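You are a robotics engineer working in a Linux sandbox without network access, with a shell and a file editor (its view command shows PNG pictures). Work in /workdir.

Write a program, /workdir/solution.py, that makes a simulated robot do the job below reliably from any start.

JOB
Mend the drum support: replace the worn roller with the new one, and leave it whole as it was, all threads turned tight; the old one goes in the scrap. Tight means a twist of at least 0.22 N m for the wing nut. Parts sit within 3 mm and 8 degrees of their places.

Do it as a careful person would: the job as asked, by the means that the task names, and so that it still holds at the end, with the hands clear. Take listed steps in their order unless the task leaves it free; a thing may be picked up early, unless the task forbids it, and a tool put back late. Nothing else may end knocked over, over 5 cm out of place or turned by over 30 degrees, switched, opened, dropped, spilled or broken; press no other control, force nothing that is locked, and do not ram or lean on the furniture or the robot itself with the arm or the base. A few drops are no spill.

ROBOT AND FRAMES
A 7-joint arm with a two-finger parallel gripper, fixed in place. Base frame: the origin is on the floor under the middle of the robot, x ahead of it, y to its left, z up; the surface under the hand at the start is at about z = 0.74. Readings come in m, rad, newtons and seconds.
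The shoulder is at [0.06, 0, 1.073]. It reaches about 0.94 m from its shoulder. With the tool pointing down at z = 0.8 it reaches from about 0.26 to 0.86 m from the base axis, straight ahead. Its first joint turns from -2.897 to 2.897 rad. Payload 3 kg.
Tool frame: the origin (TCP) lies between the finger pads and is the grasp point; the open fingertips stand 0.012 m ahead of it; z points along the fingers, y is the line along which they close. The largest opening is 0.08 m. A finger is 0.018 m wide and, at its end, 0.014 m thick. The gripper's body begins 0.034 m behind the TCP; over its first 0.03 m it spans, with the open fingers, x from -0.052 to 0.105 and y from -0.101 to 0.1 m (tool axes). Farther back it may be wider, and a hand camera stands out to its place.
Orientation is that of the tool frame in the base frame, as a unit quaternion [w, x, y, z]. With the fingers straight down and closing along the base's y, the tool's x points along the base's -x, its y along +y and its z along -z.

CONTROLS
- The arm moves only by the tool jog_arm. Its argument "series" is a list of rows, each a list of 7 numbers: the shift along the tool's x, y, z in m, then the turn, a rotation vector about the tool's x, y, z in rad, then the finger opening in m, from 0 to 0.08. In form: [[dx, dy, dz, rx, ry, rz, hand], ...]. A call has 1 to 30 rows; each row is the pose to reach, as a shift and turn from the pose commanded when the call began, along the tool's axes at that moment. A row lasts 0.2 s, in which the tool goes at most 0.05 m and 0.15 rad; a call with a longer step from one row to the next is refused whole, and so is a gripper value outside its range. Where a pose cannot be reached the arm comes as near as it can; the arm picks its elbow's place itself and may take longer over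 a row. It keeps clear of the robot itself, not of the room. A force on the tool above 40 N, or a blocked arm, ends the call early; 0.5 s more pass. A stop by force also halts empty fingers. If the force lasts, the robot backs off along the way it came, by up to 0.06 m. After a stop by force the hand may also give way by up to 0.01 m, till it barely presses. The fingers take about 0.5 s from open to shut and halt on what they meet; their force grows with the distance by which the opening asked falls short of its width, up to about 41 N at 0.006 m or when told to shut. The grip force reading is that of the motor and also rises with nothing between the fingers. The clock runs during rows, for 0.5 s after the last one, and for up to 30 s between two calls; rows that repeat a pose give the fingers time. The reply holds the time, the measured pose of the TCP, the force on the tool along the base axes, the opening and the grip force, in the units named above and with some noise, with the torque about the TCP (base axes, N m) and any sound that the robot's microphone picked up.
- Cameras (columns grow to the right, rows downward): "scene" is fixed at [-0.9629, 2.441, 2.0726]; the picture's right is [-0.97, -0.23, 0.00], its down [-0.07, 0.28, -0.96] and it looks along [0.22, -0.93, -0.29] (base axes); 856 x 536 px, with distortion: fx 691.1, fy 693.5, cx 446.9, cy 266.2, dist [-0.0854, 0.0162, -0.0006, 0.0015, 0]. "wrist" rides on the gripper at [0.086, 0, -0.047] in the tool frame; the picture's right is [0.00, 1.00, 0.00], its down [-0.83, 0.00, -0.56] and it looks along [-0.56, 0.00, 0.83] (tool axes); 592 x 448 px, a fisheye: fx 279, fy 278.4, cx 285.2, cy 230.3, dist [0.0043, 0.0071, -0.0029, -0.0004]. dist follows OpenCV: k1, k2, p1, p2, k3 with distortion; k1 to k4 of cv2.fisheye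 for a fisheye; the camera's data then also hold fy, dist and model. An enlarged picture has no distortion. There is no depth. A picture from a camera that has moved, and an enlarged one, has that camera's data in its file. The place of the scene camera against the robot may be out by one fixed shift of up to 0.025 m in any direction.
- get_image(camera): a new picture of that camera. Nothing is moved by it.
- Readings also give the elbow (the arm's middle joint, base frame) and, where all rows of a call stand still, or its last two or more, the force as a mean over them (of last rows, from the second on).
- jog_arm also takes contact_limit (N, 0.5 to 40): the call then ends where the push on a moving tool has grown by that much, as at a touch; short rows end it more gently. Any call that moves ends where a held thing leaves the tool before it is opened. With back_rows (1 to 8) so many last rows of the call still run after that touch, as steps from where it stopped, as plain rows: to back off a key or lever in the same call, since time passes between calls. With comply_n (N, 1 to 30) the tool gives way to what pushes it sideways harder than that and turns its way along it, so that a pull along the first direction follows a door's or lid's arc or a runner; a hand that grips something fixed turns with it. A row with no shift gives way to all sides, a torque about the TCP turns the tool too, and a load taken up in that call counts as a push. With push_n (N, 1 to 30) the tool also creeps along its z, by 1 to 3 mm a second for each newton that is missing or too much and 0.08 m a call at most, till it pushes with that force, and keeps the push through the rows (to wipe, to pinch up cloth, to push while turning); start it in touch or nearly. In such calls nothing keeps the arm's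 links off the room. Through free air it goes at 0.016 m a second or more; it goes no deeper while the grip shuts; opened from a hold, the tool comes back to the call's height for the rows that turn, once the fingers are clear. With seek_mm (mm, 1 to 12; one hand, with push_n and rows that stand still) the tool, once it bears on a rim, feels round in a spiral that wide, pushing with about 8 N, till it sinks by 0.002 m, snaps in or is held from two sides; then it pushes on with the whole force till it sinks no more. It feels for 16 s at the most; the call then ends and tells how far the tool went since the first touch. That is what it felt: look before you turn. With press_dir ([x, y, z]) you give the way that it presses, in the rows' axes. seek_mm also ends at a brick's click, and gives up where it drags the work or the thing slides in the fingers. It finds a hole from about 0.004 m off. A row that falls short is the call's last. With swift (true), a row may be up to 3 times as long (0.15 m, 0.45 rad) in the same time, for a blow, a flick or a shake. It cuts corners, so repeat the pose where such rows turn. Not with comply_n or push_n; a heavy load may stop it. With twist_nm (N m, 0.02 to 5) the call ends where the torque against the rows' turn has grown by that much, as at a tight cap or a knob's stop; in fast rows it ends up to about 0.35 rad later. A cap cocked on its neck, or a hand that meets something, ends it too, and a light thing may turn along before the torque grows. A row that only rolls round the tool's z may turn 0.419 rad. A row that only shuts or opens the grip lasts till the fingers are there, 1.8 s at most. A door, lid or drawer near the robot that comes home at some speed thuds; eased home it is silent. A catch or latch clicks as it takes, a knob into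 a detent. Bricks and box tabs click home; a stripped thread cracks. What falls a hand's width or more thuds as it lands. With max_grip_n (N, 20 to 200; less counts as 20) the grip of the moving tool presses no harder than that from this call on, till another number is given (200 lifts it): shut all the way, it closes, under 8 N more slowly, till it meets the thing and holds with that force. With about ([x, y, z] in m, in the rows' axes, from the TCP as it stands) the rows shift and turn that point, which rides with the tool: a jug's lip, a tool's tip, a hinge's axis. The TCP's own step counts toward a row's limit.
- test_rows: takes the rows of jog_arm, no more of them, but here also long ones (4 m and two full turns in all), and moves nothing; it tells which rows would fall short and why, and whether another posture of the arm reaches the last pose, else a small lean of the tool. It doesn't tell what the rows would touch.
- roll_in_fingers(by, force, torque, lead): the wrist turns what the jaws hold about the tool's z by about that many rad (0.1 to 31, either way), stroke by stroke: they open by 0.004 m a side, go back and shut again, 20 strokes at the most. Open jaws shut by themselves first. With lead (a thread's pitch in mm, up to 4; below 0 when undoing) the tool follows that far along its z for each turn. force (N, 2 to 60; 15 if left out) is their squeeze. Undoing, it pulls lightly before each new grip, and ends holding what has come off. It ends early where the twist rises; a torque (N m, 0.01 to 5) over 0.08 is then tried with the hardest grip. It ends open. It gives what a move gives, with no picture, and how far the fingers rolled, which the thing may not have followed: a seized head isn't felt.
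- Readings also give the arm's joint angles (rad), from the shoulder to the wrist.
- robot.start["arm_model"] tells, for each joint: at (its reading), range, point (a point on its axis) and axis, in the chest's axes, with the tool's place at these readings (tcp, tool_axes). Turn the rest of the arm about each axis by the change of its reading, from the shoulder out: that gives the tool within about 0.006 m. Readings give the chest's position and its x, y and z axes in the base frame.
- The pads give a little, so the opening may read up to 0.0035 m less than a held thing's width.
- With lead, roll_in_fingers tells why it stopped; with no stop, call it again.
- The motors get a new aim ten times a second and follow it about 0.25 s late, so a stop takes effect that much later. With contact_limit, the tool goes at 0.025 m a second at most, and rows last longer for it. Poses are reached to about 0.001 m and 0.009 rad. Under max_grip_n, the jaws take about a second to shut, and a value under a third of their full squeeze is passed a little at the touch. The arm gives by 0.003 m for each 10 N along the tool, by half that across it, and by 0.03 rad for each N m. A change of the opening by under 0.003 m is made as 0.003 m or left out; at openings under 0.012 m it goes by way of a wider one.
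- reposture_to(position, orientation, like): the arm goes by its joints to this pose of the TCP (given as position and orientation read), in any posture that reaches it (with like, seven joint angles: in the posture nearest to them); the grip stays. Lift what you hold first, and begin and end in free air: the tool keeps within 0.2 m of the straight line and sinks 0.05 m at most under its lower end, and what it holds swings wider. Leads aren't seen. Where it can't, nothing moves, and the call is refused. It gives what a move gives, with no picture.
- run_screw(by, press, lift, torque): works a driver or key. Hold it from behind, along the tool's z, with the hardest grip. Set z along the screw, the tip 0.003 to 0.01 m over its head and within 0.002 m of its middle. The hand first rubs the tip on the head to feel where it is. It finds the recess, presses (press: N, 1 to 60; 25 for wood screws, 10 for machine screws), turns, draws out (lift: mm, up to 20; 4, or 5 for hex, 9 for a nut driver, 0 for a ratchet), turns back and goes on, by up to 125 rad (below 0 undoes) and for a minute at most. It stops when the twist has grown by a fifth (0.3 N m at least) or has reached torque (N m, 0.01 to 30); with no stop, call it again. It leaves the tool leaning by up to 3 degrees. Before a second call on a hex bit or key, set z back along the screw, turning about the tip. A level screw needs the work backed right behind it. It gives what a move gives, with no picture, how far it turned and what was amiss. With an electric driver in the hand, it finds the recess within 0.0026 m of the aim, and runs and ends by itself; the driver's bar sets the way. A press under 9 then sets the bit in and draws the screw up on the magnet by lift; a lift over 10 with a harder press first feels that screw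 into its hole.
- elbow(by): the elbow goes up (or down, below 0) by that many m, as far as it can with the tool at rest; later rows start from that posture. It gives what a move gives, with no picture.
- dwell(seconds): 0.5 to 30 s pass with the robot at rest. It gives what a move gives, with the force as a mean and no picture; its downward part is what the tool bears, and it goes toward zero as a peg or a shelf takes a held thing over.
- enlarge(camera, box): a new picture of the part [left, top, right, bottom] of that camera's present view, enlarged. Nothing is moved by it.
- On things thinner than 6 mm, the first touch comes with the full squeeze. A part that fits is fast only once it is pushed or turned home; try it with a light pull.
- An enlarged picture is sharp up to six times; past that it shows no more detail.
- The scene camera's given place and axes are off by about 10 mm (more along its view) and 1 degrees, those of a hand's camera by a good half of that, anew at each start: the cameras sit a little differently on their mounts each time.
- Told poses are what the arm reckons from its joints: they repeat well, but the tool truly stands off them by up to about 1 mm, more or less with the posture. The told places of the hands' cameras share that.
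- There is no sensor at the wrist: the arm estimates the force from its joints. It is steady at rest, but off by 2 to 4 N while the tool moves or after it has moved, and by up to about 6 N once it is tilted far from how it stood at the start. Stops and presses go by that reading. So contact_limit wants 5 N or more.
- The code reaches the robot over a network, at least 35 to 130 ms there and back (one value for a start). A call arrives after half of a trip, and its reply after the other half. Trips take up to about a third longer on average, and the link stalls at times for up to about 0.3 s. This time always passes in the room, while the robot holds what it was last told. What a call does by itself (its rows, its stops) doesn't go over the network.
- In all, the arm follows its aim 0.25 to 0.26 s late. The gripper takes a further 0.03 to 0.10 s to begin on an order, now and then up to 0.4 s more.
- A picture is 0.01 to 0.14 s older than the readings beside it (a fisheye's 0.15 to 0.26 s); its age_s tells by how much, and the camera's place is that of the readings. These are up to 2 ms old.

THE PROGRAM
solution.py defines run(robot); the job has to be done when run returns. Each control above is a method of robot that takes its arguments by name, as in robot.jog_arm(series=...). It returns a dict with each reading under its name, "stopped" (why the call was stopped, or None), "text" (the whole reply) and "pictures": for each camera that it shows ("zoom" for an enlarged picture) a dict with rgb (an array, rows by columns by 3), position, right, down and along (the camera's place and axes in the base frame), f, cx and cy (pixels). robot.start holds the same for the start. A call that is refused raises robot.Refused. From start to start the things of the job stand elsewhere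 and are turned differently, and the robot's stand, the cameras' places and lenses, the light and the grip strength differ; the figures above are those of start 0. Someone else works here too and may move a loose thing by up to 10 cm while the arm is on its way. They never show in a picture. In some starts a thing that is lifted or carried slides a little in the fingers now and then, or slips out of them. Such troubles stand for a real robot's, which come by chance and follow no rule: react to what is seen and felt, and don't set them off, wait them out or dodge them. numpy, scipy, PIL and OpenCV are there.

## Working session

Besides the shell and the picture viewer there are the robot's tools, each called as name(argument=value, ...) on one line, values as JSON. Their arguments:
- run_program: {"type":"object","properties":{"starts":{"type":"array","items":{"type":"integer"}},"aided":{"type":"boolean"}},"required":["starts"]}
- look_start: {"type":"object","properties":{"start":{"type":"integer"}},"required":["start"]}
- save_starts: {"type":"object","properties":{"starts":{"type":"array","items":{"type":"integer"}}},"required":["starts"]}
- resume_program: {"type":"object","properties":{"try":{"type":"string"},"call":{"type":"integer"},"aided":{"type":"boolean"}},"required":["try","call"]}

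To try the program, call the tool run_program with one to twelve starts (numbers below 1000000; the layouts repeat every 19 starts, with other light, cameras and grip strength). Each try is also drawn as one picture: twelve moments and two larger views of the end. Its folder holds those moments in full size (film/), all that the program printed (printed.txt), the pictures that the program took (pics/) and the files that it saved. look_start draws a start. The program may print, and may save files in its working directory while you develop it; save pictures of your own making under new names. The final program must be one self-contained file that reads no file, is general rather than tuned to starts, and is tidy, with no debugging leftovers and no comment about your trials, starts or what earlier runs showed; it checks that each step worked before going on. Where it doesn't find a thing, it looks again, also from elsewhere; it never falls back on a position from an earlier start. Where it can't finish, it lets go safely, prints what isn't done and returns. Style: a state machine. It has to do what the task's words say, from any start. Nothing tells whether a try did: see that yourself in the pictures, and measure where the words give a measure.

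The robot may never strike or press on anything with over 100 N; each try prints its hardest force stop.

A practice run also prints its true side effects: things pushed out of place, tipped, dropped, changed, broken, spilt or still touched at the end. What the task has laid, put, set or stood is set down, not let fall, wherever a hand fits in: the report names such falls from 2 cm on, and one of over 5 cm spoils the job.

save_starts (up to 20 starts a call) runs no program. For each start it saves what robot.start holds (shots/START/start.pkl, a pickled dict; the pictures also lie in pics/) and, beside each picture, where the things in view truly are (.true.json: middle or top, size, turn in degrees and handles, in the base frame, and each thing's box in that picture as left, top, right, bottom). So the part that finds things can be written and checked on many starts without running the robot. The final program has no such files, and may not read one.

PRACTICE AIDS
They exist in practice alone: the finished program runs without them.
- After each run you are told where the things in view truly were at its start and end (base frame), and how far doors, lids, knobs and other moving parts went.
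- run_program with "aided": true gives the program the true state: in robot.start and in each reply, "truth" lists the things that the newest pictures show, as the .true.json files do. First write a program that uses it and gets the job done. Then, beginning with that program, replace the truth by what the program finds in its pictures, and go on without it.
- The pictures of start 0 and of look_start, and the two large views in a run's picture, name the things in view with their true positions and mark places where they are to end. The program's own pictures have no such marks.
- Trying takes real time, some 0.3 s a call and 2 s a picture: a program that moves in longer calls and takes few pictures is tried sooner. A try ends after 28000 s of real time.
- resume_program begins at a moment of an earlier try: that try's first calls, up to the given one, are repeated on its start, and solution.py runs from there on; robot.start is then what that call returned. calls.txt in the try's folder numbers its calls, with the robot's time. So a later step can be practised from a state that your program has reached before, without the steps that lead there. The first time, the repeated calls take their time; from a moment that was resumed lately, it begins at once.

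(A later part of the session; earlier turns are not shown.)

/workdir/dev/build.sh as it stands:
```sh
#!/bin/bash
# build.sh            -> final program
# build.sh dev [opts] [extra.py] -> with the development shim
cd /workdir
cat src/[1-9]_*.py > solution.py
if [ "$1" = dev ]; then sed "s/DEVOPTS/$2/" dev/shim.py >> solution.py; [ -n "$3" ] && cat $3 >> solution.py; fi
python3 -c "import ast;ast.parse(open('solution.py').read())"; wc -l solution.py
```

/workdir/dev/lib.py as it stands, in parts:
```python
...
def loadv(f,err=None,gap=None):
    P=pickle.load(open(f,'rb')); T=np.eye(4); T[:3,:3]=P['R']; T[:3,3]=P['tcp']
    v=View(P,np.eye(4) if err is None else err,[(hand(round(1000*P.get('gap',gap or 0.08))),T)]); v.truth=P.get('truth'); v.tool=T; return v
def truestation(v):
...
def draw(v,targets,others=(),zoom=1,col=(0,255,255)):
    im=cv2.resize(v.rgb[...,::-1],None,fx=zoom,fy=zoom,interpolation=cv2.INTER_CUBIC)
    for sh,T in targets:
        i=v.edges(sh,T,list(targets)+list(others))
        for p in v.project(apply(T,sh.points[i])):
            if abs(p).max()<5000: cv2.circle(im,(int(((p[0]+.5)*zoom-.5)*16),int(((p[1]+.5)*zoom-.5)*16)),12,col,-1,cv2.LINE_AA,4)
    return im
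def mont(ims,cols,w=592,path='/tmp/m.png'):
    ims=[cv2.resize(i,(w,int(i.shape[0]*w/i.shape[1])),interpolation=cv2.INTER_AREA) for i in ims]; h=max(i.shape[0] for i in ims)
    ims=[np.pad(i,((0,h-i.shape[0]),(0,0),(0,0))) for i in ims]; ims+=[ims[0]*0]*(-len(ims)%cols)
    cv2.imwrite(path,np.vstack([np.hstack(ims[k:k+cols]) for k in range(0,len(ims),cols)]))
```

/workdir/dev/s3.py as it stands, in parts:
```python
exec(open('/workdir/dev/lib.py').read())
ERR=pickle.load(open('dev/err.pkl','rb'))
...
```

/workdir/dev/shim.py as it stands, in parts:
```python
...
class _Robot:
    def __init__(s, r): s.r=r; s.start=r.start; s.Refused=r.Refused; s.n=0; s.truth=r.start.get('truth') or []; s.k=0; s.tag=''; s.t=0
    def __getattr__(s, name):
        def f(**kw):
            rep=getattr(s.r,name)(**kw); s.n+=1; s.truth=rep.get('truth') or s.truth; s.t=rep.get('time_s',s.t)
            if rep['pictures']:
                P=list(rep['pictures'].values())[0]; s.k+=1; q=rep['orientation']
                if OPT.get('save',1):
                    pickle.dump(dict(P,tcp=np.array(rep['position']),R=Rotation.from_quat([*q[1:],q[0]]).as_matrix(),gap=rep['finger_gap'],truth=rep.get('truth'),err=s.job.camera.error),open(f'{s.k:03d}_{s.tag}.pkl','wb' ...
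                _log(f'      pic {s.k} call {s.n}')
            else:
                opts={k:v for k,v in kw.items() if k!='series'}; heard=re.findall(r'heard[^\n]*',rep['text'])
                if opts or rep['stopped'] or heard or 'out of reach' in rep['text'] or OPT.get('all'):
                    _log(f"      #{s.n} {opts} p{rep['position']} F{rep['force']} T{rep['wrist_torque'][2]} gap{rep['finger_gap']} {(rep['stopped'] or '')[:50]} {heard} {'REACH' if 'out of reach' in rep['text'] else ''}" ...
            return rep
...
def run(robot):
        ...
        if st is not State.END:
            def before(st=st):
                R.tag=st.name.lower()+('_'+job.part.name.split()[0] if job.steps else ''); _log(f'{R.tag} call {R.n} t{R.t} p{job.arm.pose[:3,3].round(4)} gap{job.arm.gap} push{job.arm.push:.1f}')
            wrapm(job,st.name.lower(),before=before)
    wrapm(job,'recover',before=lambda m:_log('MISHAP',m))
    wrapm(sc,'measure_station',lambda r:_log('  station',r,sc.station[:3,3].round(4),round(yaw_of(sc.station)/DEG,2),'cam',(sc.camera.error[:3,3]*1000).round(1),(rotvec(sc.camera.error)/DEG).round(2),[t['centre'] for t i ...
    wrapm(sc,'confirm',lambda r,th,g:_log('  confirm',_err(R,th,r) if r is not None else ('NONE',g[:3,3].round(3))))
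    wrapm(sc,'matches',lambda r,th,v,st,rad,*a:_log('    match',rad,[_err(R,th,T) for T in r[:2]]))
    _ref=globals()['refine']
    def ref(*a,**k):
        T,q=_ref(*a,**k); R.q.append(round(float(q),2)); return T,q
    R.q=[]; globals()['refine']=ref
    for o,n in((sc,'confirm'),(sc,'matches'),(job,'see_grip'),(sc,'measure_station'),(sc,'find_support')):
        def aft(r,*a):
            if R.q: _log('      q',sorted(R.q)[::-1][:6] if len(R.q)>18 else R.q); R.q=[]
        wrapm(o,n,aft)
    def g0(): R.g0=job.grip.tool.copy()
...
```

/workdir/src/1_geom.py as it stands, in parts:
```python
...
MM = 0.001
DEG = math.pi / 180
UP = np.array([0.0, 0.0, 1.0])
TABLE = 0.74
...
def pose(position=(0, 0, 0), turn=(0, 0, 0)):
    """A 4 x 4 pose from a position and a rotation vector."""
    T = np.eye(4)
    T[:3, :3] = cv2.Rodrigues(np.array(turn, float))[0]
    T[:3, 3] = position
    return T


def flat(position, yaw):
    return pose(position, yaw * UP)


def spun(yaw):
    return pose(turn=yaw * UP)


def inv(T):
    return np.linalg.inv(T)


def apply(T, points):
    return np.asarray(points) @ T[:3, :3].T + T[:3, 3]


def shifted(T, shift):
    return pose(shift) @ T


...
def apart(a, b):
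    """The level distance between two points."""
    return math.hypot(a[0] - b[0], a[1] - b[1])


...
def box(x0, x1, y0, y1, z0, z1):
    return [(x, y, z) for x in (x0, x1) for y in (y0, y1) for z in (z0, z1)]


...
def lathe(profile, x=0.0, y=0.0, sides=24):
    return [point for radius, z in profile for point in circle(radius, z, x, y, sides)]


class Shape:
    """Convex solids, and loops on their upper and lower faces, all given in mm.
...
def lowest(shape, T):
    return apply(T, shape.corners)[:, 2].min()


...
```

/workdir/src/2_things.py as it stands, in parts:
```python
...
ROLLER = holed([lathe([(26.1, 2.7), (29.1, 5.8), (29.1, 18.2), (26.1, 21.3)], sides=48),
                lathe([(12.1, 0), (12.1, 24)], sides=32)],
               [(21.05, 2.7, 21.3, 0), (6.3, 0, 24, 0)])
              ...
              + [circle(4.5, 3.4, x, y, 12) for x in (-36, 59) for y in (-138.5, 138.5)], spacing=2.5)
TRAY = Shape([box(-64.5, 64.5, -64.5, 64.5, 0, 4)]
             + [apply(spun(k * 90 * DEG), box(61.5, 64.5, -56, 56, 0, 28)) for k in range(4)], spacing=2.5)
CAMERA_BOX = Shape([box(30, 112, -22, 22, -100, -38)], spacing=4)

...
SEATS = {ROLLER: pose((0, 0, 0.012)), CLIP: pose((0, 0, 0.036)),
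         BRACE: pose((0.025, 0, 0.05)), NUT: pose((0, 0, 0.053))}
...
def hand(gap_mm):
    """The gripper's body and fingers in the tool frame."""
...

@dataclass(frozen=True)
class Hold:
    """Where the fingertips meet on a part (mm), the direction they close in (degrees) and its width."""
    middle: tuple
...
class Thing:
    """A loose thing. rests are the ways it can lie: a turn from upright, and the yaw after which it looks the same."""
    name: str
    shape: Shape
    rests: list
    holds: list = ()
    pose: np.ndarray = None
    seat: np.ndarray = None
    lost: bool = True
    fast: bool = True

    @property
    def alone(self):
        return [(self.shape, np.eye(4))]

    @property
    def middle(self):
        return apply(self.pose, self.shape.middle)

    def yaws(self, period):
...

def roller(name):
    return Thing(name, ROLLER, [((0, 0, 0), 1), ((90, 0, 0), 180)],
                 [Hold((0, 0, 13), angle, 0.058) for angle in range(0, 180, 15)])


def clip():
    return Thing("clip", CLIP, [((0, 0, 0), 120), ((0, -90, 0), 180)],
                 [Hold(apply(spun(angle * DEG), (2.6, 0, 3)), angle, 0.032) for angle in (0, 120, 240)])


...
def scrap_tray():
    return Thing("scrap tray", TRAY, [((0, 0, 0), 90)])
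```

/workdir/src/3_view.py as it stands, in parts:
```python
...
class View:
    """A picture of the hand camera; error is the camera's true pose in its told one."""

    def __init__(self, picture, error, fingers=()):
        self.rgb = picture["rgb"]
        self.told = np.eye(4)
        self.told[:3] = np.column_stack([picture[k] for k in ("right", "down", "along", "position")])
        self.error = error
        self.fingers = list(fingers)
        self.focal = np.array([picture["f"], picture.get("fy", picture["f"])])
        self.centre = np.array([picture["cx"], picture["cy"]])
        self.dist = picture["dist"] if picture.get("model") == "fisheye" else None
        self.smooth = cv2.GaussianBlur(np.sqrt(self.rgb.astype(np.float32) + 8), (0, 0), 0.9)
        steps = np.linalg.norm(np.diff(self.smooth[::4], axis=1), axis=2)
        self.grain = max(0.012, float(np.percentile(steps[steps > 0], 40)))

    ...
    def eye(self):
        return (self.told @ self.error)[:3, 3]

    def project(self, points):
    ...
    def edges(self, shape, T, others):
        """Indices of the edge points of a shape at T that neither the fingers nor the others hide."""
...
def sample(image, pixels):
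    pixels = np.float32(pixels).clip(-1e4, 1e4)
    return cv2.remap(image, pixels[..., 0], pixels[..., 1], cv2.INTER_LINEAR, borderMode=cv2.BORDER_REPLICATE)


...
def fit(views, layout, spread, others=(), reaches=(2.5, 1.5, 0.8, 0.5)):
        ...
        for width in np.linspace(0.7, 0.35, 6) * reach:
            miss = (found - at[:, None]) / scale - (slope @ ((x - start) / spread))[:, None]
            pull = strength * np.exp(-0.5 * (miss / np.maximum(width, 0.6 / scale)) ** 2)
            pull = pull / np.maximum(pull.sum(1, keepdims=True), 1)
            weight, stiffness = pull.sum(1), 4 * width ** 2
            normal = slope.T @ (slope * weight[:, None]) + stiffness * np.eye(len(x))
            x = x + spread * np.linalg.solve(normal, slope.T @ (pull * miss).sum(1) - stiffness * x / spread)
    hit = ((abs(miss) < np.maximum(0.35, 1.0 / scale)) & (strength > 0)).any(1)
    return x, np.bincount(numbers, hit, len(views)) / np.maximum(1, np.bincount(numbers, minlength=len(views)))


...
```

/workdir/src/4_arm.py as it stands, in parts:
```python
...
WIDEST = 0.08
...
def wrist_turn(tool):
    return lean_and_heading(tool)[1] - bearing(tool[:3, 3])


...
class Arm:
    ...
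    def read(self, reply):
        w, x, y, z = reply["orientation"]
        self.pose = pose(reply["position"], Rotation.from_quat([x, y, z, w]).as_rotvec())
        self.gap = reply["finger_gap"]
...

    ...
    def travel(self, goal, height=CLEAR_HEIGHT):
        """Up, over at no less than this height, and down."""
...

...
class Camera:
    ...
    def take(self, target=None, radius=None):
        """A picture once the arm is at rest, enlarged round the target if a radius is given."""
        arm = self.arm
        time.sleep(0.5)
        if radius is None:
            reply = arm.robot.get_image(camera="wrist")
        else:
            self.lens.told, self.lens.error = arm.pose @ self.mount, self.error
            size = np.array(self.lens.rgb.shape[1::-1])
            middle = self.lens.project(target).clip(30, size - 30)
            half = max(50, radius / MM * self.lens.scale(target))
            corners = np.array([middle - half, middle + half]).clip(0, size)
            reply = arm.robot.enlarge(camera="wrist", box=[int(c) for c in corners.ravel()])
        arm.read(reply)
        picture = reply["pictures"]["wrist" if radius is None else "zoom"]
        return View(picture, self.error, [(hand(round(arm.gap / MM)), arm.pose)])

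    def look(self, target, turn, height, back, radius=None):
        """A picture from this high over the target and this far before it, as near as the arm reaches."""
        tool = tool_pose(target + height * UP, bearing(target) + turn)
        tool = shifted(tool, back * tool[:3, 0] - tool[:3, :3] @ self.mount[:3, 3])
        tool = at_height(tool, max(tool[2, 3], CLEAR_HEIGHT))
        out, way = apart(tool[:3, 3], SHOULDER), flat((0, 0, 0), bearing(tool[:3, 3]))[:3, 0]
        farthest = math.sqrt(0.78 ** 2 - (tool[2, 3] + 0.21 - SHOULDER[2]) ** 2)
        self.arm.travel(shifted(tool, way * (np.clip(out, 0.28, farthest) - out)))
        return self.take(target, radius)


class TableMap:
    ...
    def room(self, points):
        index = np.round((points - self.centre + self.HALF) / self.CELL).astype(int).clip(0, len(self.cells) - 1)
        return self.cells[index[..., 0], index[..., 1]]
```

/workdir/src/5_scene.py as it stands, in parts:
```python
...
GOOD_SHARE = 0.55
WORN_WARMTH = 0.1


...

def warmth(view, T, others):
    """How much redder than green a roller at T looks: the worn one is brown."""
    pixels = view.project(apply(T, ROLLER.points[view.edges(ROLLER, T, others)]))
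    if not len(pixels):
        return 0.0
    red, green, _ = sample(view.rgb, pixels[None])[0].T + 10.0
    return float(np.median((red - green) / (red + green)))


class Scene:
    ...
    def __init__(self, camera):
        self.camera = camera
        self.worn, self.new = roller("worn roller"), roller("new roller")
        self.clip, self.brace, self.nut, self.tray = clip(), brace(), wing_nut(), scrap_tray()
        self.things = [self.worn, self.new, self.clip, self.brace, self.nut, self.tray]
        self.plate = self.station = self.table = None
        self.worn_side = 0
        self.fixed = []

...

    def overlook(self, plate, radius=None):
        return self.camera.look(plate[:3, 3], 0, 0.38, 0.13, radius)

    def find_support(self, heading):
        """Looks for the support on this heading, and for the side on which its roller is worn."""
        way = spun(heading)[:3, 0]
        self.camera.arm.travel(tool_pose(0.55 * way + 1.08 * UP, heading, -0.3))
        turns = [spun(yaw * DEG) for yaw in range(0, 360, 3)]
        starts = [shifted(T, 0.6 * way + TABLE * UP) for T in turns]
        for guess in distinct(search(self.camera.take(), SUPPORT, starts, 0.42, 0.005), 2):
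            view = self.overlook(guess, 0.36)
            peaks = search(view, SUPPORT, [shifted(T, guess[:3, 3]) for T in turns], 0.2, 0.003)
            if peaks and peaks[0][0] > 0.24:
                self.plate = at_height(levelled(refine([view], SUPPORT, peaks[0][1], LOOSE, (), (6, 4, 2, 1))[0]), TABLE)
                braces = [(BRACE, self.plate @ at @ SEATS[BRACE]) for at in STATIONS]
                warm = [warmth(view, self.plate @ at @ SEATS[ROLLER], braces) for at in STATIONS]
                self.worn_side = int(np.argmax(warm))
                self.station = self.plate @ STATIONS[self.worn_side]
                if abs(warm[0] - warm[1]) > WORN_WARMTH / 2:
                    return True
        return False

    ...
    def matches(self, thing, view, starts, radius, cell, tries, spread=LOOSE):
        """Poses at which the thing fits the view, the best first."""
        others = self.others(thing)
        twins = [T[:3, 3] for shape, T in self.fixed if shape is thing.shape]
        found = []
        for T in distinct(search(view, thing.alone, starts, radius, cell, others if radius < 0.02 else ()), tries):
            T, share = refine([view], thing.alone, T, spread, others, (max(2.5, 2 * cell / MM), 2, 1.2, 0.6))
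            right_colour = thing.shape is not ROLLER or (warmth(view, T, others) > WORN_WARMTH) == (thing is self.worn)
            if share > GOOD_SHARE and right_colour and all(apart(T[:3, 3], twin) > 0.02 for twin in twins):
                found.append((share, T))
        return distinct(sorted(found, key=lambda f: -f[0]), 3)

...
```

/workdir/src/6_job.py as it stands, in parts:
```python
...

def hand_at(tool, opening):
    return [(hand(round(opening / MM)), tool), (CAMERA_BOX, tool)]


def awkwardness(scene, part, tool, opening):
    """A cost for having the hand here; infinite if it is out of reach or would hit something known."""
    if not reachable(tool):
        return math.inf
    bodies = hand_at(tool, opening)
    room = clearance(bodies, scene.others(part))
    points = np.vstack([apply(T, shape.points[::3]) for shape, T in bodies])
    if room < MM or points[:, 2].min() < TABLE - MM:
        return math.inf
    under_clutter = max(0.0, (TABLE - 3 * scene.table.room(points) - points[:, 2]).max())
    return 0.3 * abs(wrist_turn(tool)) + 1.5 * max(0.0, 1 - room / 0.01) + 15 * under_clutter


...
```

```bash
cd /workdir; python3 - <<'E'
import re
def sub(f,a,b):
    s=open(f).read(); assert s.count(a)==1,(f,a,s.count(a)); open(f,'w').write(s.replace(a,b))
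sub('src/4_arm.py','''        arm.read(reply)
        picture = reply["pictures"]["wrist" if radius is None else "zoom"]
        return View(picture, self.error, [(hand(round(arm.gap / MM)), arm.pose)])
''','''        view = View(reply["pictures"]["wrist" if radius is None else "zoom"], self.error)
        arm.pose = view.told @ inv(self.mount)
        view.fingers = [(hand(round(arm.gap / MM)), arm.pose)]
        return view
''')
sub('src/3_view.py','def __init__(self, picture, error, fingers=()):','def __init__(self, picture, error):')
sub('src/3_view.py','self.fingers = list(fingers)','self.fingers = []')
sub('dev/lib.py',"v=View(P,np.eye(4) if err is None else err,[(hand(round(1000*P.get('gap',gap or 0.08))),T)]);","v=View(P,P.get('err',np.eye(4)) if err is None else err); v.fingers=[(hand(round(1000*P.get('gap',gap or 0.08))),T)];")
sub('dev/shim.py',"s.k+=1; q=rep['orientation']","s.k+=1; A=s.job.arm")
sub('dev/shim.py',"tcp=np.array(rep['position']),R=Rotation.from_quat([*q[1:],q[0]]).as_matrix(),gap=rep['finger_gap']","tcp=A.pose[:3,3],R=A.pose[:3,:3],gap=A.gap")
sub('dev/shim.py',"if rep['pictures']:","if rep.get('pictures'):")
E
cat > dev/sub.py <<'E'
def sub(f,a,b):
    f=f if '/' in f else __import__('glob').glob(f'/workdir/src/{f}_*.py')[0]
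    s=open(f).read(); assert s.count(a)==1,(f,a,s.count(a)); open(f,'w').write(s.replace(a,b))
E
wc -l src/*; dev/build.sh dev ""
```

```text
  189 src/1_geom.py
  116 src/2_things.py
  182 src/3_view.py
  226 src/4_arm.py
  209 src/5_scene.py
  445 src/6_job.py
 1367 total
1434 solution.py
```

run_program(starts=[2], aided=true)

```text
start 2: the program ran to its end; ended at 110 s after 64 calls; force stops 0; side effects: none; picture: runs/013_start2/film.png
truly, at the start (base frame, m): roller middle [0.61, 0.13, 0.764], turned -90.0 degrees; shaft brace middle [0.635, 0.13, 0.795], turned -90.0 degrees; roller middle [0.713, -0.167, 0.752], turned -21.0 degrees; shaft brace middle [0.635, -0.03, 0.795], turned -90.0 degrees; triangle clip middle [0.613, 0.13, 0.78], turned -90.0 degrees; wing nut middle [0.61, 0.13, 0.805], turned -90.0 degrees; triangle clip middle [0.613, -0.03, 0.78], turned -90.0 degrees; wing nut middle [0.61, -0.03, 0.805], turned -90.0 degrees; worn roller middle [0.61, -0.03, 0.764], turned -90.0 degrees; scrap top [0.61, 0.33, 0.744], turned -90.0 degrees; leaflet middle [0.842, 0.123, 0.873], turned -91.0 degrees
truly, at the end (base frame, m): roller middle [0.61, 0.13, 0.764], turned -90.0 degrees; shaft brace middle [0.635, 0.13, 0.795], turned -90.0 degrees; roller middle [0.713, -0.167, 0.752], turned -21.0 degrees; shaft brace middle [0.635, -0.03, 0.795], turned -90.0 degrees; worn roller middle [0.61, -0.03, 0.764], turned -90.0 degrees; scrap top [0.61, 0.33, 0.744], turned -90.0 degrees; scrap tray middle [0.61, 0.33, 0.754], turned -90.0 degrees
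Stopped, as the scrap tray cannot be found. Not done: taking off the wing nut; taking off the brace; taking off the clip; scrapping the worn roller; fitting the new roller; fitting the clip; fitting the brace; fitting the wing nut
calls 64 pics 22 t 109.8
```

```bash
cd /workdir; cat runs/013_start2/trace.txt | cut -c1-200 | head -50; cat > /tmp/t.py <<'E'
exec(open('/workdir/dev/lib.py').read())
v=loadv(glob.glob('runs/013_start2/009_*')[0]); T=flat((.61,.33,.74),0)
v2=loadv(glob.glob('runs/013_start2/010_*')[0])
mont([draw(v,[(TRAY,T)]+v.fingers,zoom=2),draw(v2,[(TRAY,T)],zoom=2)],2,1000)
E
python3 /tmp/t.py
```

```text
survey_wing call 0 t0 p[ 0.5593 -0.0166  1.0473] gap0.0799 push0.0
      pic 1 call 3
      pic 2 call 6
      q [0.5]
measure_wing call 6 t7.4 p[0.5531 0.0507 1.0728] gap0.0799 push-0.7
      pic 3 call 9
      pic 4 call 12
      pic 5 call 14
      pic 6 call 16
      pic 7 call 19
      pic 8 call 22
  station True [ 0.6107 -0.03    0.7401] 0.05 cam [-6.3  0.6  1. ] [-0.33  0.34  0.19] [[0.61, -0.03, 0.764]]
      q [0.78, 0.81, 0.39, 0.74, 0.31, 0.27, 0.66, 0.8, 0.25, 0.79, 0.4, 0.26]
      pic 9 call 25
    match 0.45 ['scrap tray [1.0584 0.4863 0.7536] yaw44 tilt1.8 err[ 4.484e+02  1.563e+02 -4.000e-01] dyaw43.6 ttilt0', 'scrap tray [ 0.6185 -0.0321  0.7456] yaw90 tilt0.4 err[   8.5 -362.1   -8.4] d
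      q [1.0, 0.56, 0.55, 0.55, 0.55, 0.54]
      pic 10 call 28
    match 0.015 []
      q [0.25, 0.19, 0.21, 0.11, 0.15]
  confirm ('NONE', array([1.059, 0.487, 0.74 ]))
      pic 11 call 31
    match 0.015 []
      q [0.48, 0.5, 0.34, 0.28, 0.23]
  confirm ('NONE', array([ 0.619, -0.032,  0.732]))
      pic 12 call 33
    match 0.015 []
      q [0.47, 0.53, 0.26, 0.26, 0.26]
  confirm ('NONE', array([ 0.619, -0.032,  0.732]))
      pic 13 call 35
    match 0.12 []
      q [0.47, 0.47, 0.45, 0.44, 0.44, 0.43]
      pic 14 call 38
    match 0.12 []
      q [0.28, 0.27, 0.27, 0.26, 0.26, 0.25]
      pic 15 call 41
    match 0.12 []
      q [0.24, 0.22, 0.21, 0.2, 0.19, 0.19]
      pic 16 call 44
    match 0.12 []
      q [0.48, 0.47, 0.45, 0.45, 0.42, 0.4]
      pic 17 call 47
    match 0.12 []
      q [0.27, 0.27, 0.26, 0.25, 0.24, 0.24]
      pic 18 call 50
    match 0.12 []
      q [0.17, 0.16, 0.16, 0.16, 0.15, 0.15]
      pic 19 call 53
    match 0.12 []
      q [0.26, 0.25, 0.24, 0.22, 0.21, 0.21]
      pic 20 call 56
```

View /tmp/m.png

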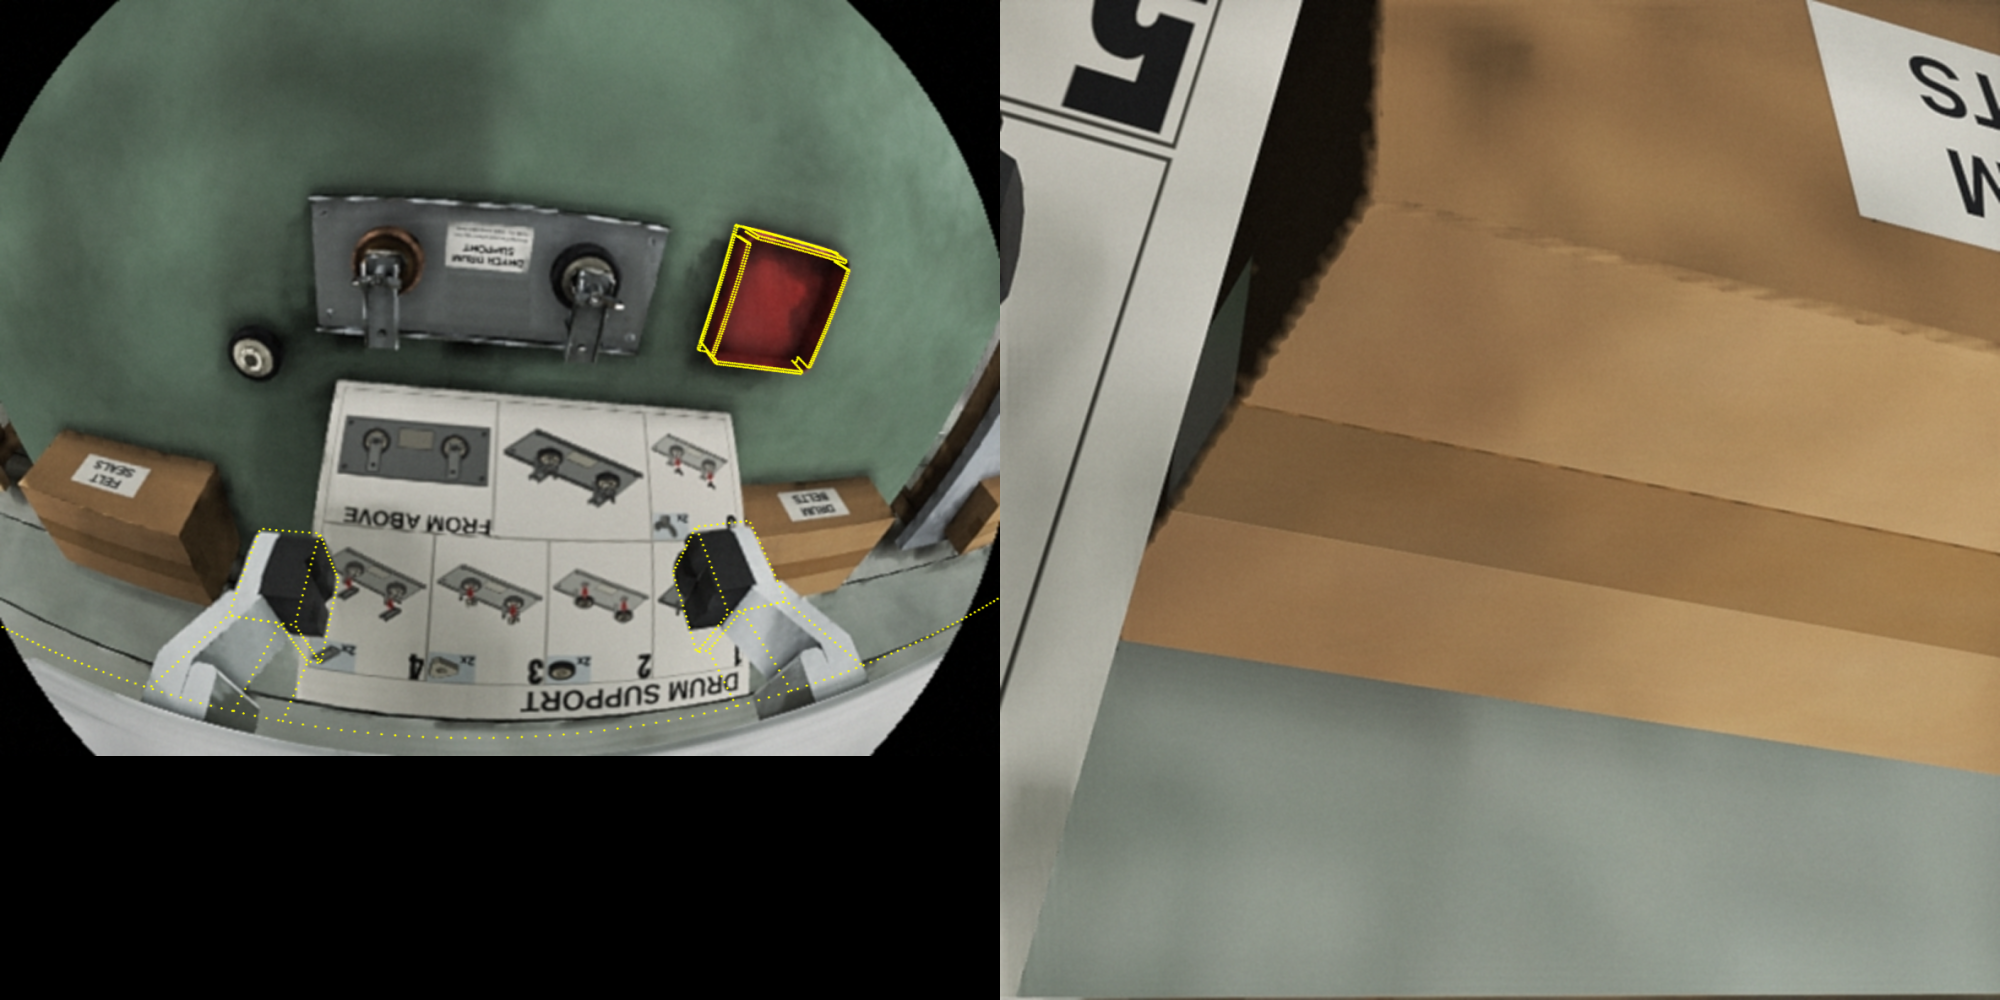

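```bash
cd /workdir; python3 - <<'E'
exec(open('dev/sub.py').read())
sub('2','''TRAY = Shape([box(-64.5, 64.5, -64.5, 64.5, 0, 4)]
             + [apply(spun(k * 90 * DEG), box(61.5, 64.5, -56, 56, 0, 28)) for k in range(4)], spacing=2.5)
''','''TRAY = Shape([box(-64, 64, -64, 64, 0, 4)]
             + [apply(spun(k * 90 * DEG), box(61, 64, -64, 64, 0, 28)) for k in range(4)], spacing=2.5)
TRAY_OUTLINE = Shape([[point for x in (-53, 53) for y in (-53, 53) for point in lathe([(11, 0), (11, 28)], x, y)]],
                     spacing=2)
''')
sub('2','''    """A loose thing. rests are the ways it can lie: a turn from upright, and the yaw after which it looks the same."""
    name: str
    shape: Shape
    rests: list
    holds: list = ()
''','''    """A loose thing.

    rests are the ways it can lie: a turn from upright, and the yaw after which it looks the same.
    warmth is the range of how much redder than green it looks.
    """
    name: str
    shape: Shape
    rests: list
    holds: list = ()
    warmth: tuple = (-1, 0.1)
''')
sub('2','return [(self.shape, np.eye(4))]','return [(TRAY_OUTLINE if self.shape is TRAY else self.shape, np.eye(4))]')
sub('2','def roller(name):','def roller(name, warmth):')
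sub('2','for angle in range(0, 180, 15)])','for angle in range(0, 180, 15)], warmth)')
sub('2','[((0, 0, 0), 90)])','[((0, 0, 0), 90)], warmth=(0.25, 1))')
sub('5','''def warmth(view, T, others):
    """How much redder than green a roller at T looks: the worn one is brown."""
    pixels = view.project(apply(T, ROLLER.points[view.edges(ROLLER, T, others)]))
    if not len(pixels):
        return 0.0
    red, green, _ = sample(view.rgb, pixels[None])[0].T + 10.0
''','''def warmth(view, shape, T, others):
    """How much redder than green the picture is just within the edges of a shape."""
    points = np.vstack([shape.middle, shape.points[view.edges(shape, T, others)]])
    red, green, _ = sample(view.rgb, view.project(apply(T, 0.9 * points + 0.1 * shape.middle))[None])[0].T + 10.0
''')
sub('5','WORN_WARMTH = 0.1\n','')
sub('5','roller("worn roller"), roller("new roller")','roller("worn roller", (0.08, 1)), roller("new roller", (-1, 0.08))')
sub('5','warmth(view, self.plate @ at @ SEATS[ROLLER], braces)','warmth(view, ROLLER, self.plate @ at @ SEATS[ROLLER], braces)')
sub('5','> WORN_WARMTH / 2:','> 0.05:')
sub('5','''            right_colour = thing.shape is not ROLLER or (warmth(view, T, others) > WORN_WARMTH) == (thing is self.worn)
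            if share > GOOD_SHARE and right_colour and all(apart(T[:3, 3], twin) > 0.02 for twin in twins):
''','''            if (share > GOOD_SHARE and thing.warmth[0] < warmth(view, thing.shape, T, others) < thing.warmth[1]
                    and all(apart(T[:3, 3], twin) > 0.02 for twin in twins)
                    and self.table.room(T[:3, 3]) > -thing.shape.radius - 0.01):
''')
sub('3','np.maximum(1, np.bincount(numbers','np.maximum(70, np.bincount(numbers')
sub('4','''    def look(self, target, turn, height, back, radius=None):
        """A picture from this high over the target and this far before it, as near as the arm reaches."""
''','''    def stand(self, target, turn, height, back):
        """The tool pose with the camera this high over the target and this far before it, or as near as it gets."""
''')
sub('4','''        self.arm.travel(shifted(tool, way * (np.clip(out, 0.28, farthest) - out)))
        return self.take(target, radius)
''','''        return shifted(tool, way * (np.clip(out, 0.28, farthest) - out))
''')
sub('4','''        return self.cells[index[..., 0], index[..., 1]]
''','''        return self.cells[index[..., 0], index[..., 1]]

    def overlap(self, bodies):
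        """How far the bodies may reach down into unknown things, which are taken to rise from their borders."""
        points = np.vstack([apply(T, shape.points[::3]) for shape, T in bodies])
        tops = np.interp(-self.room(points), (0, 0.015, 0.17), (0, 0.06, 0.3))
        return max(0.0, (TABLE + tops - points[:, 2]).max())
''')
sub('5','''    def overlook(self, plate, radius=None):
        return self.camera.look(''','''    def look(self, target, turn, height, back, radius=None):
        tool = self.camera.stand(target, turn, height, back)
        if self.table is not None:
            tool = shifted(tool, self.table.overlap(hand_at(tool, WIDEST)) * UP)
        self.camera.arm.travel(tool)
        return self.camera.take(target, radius)

    def overlook(self, plate, radius=None):
        return self.look(''')
s=open('src/5_scene.py').read().replace('self.camera.look(','self.look('); open('src/5_scene.py','w').write(s)
sub('6','''def hand_at(tool, opening):
    return [(hand(round(opening / MM)), tool), (CAMERA_BOX, tool)]


''','')
sub('2','''

@dataclass(frozen=True)''','''

def hand_at(tool, opening):
    return [(hand(round(opening / MM)), tool), (CAMERA_BOX, tool)]


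@dataclass(frozen=True)''')
sub('6','''    points = np.vstack([apply(T, shape.points[::3]) for shape, T in bodies])
    if room < MM or points[:, 2].min() < TABLE - MM:
        return math.inf
    under_clutter = max(0.0, (TABLE - 3 * scene.table.room(points) - points[:, 2]).max())
    return 0.3 * abs(wrist_turn(tool)) + 1.5 * max(0.0, 1 - room / 0.01) + 15 * under_clutter
''','''    if room < MM or min(lowest(shape, T) for shape, T in bodies) < TABLE - MM:
        return math.inf
    return 0.3 * abs(wrist_turn(tool)) + 1.5 * max(0.0, 1 - room / 0.01) + 15 * scene.table.overlap(bodies)
''')
sub('dev/shim.py',"    _ref=globals()","""    _w=globals()['warmth']
    def w(*a):
        r=_w(*a); R.q[-1:]=[R.q[-1]+1j*round(r,2)] if R.q else []; return r
    globals()['warmth']=w
    _ref=globals()""")
sub('dev/shim.py',"sorted(R.q)[::-1][:6] if len(R.q)>18 else R.q","sorted(R.q,key=lambda q:-q.real)[:6] if len(R.q)>18 else R.q")
E
dev/build.sh dev ""
```

```text
1453 solution.py
```

run_program(starts=[2], aided=true)

```text
start 2: the program ran to its end; ended at 677 s after 463 calls; force stops 0; side effects: none; picture: runs/014_start2/film.png
truly, at the start (base frame, m): roller middle [0.61, 0.13, 0.764], turned -90.0 degrees; shaft brace middle [0.635, 0.13, 0.795], turned -90.0 degrees; roller middle [0.713, -0.167, 0.752], turned -21.0 degrees; shaft brace middle [0.635, -0.03, 0.795], turned -90.0 degrees; triangle clip middle [0.613, 0.13, 0.78], turned -90.0 degrees; wing nut middle [0.61, 0.13, 0.805], turned -90.0 degrees; triangle clip middle [0.613, -0.03, 0.78], turned -90.0 degrees; wing nut middle [0.61, -0.03, 0.805], turned -90.0 degrees; worn roller middle [0.61, -0.03, 0.764], turned -90.0 degrees; scrap top [0.61, 0.33, 0.744],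 turned -90.0 degrees; leaflet middle [0.842, 0.123, 0.873], turned -91.0 degrees
truly, at the end (base frame, m): roller middle [0.61, 0.13, 0.764], turned -90.0 degrees; shaft brace middle [0.635, 0.13, 0.795], turned -90.0 degrees; roller middle [0.61, -0.03, 0.764], turned -8.0 degrees; shaft brace middle [0.635, -0.03, 0.795], turned -90.0 degrees; triangle clip middle [0.613, 0.13, 0.78], turned -90.0 degrees; wing nut middle [0.61, 0.13, 0.805], turned -90.0 degrees; triangle clip middle [0.613, -0.03, 0.78], turned -89.0 degrees; wing nut middle [0.61, -0.03, 0.805], turned -101.0 degrees; worn roller middle [0.609, 0.329, 0.756], turned -45.0 degrees; scrap top [0.611, 0.33, 0.744], turned -90.0 degrees; leaflet middle [0.842, 0.123, 0.873], turned -91.0 degrees; scrap tray middle [0.611, 0.33, 0.754], turned -90.0 degrees
new roller: it is not where it was
The new roller is fitted and made fast; the worn one is in the scrap tray.
calls 463 pics 66 t 677.4
```

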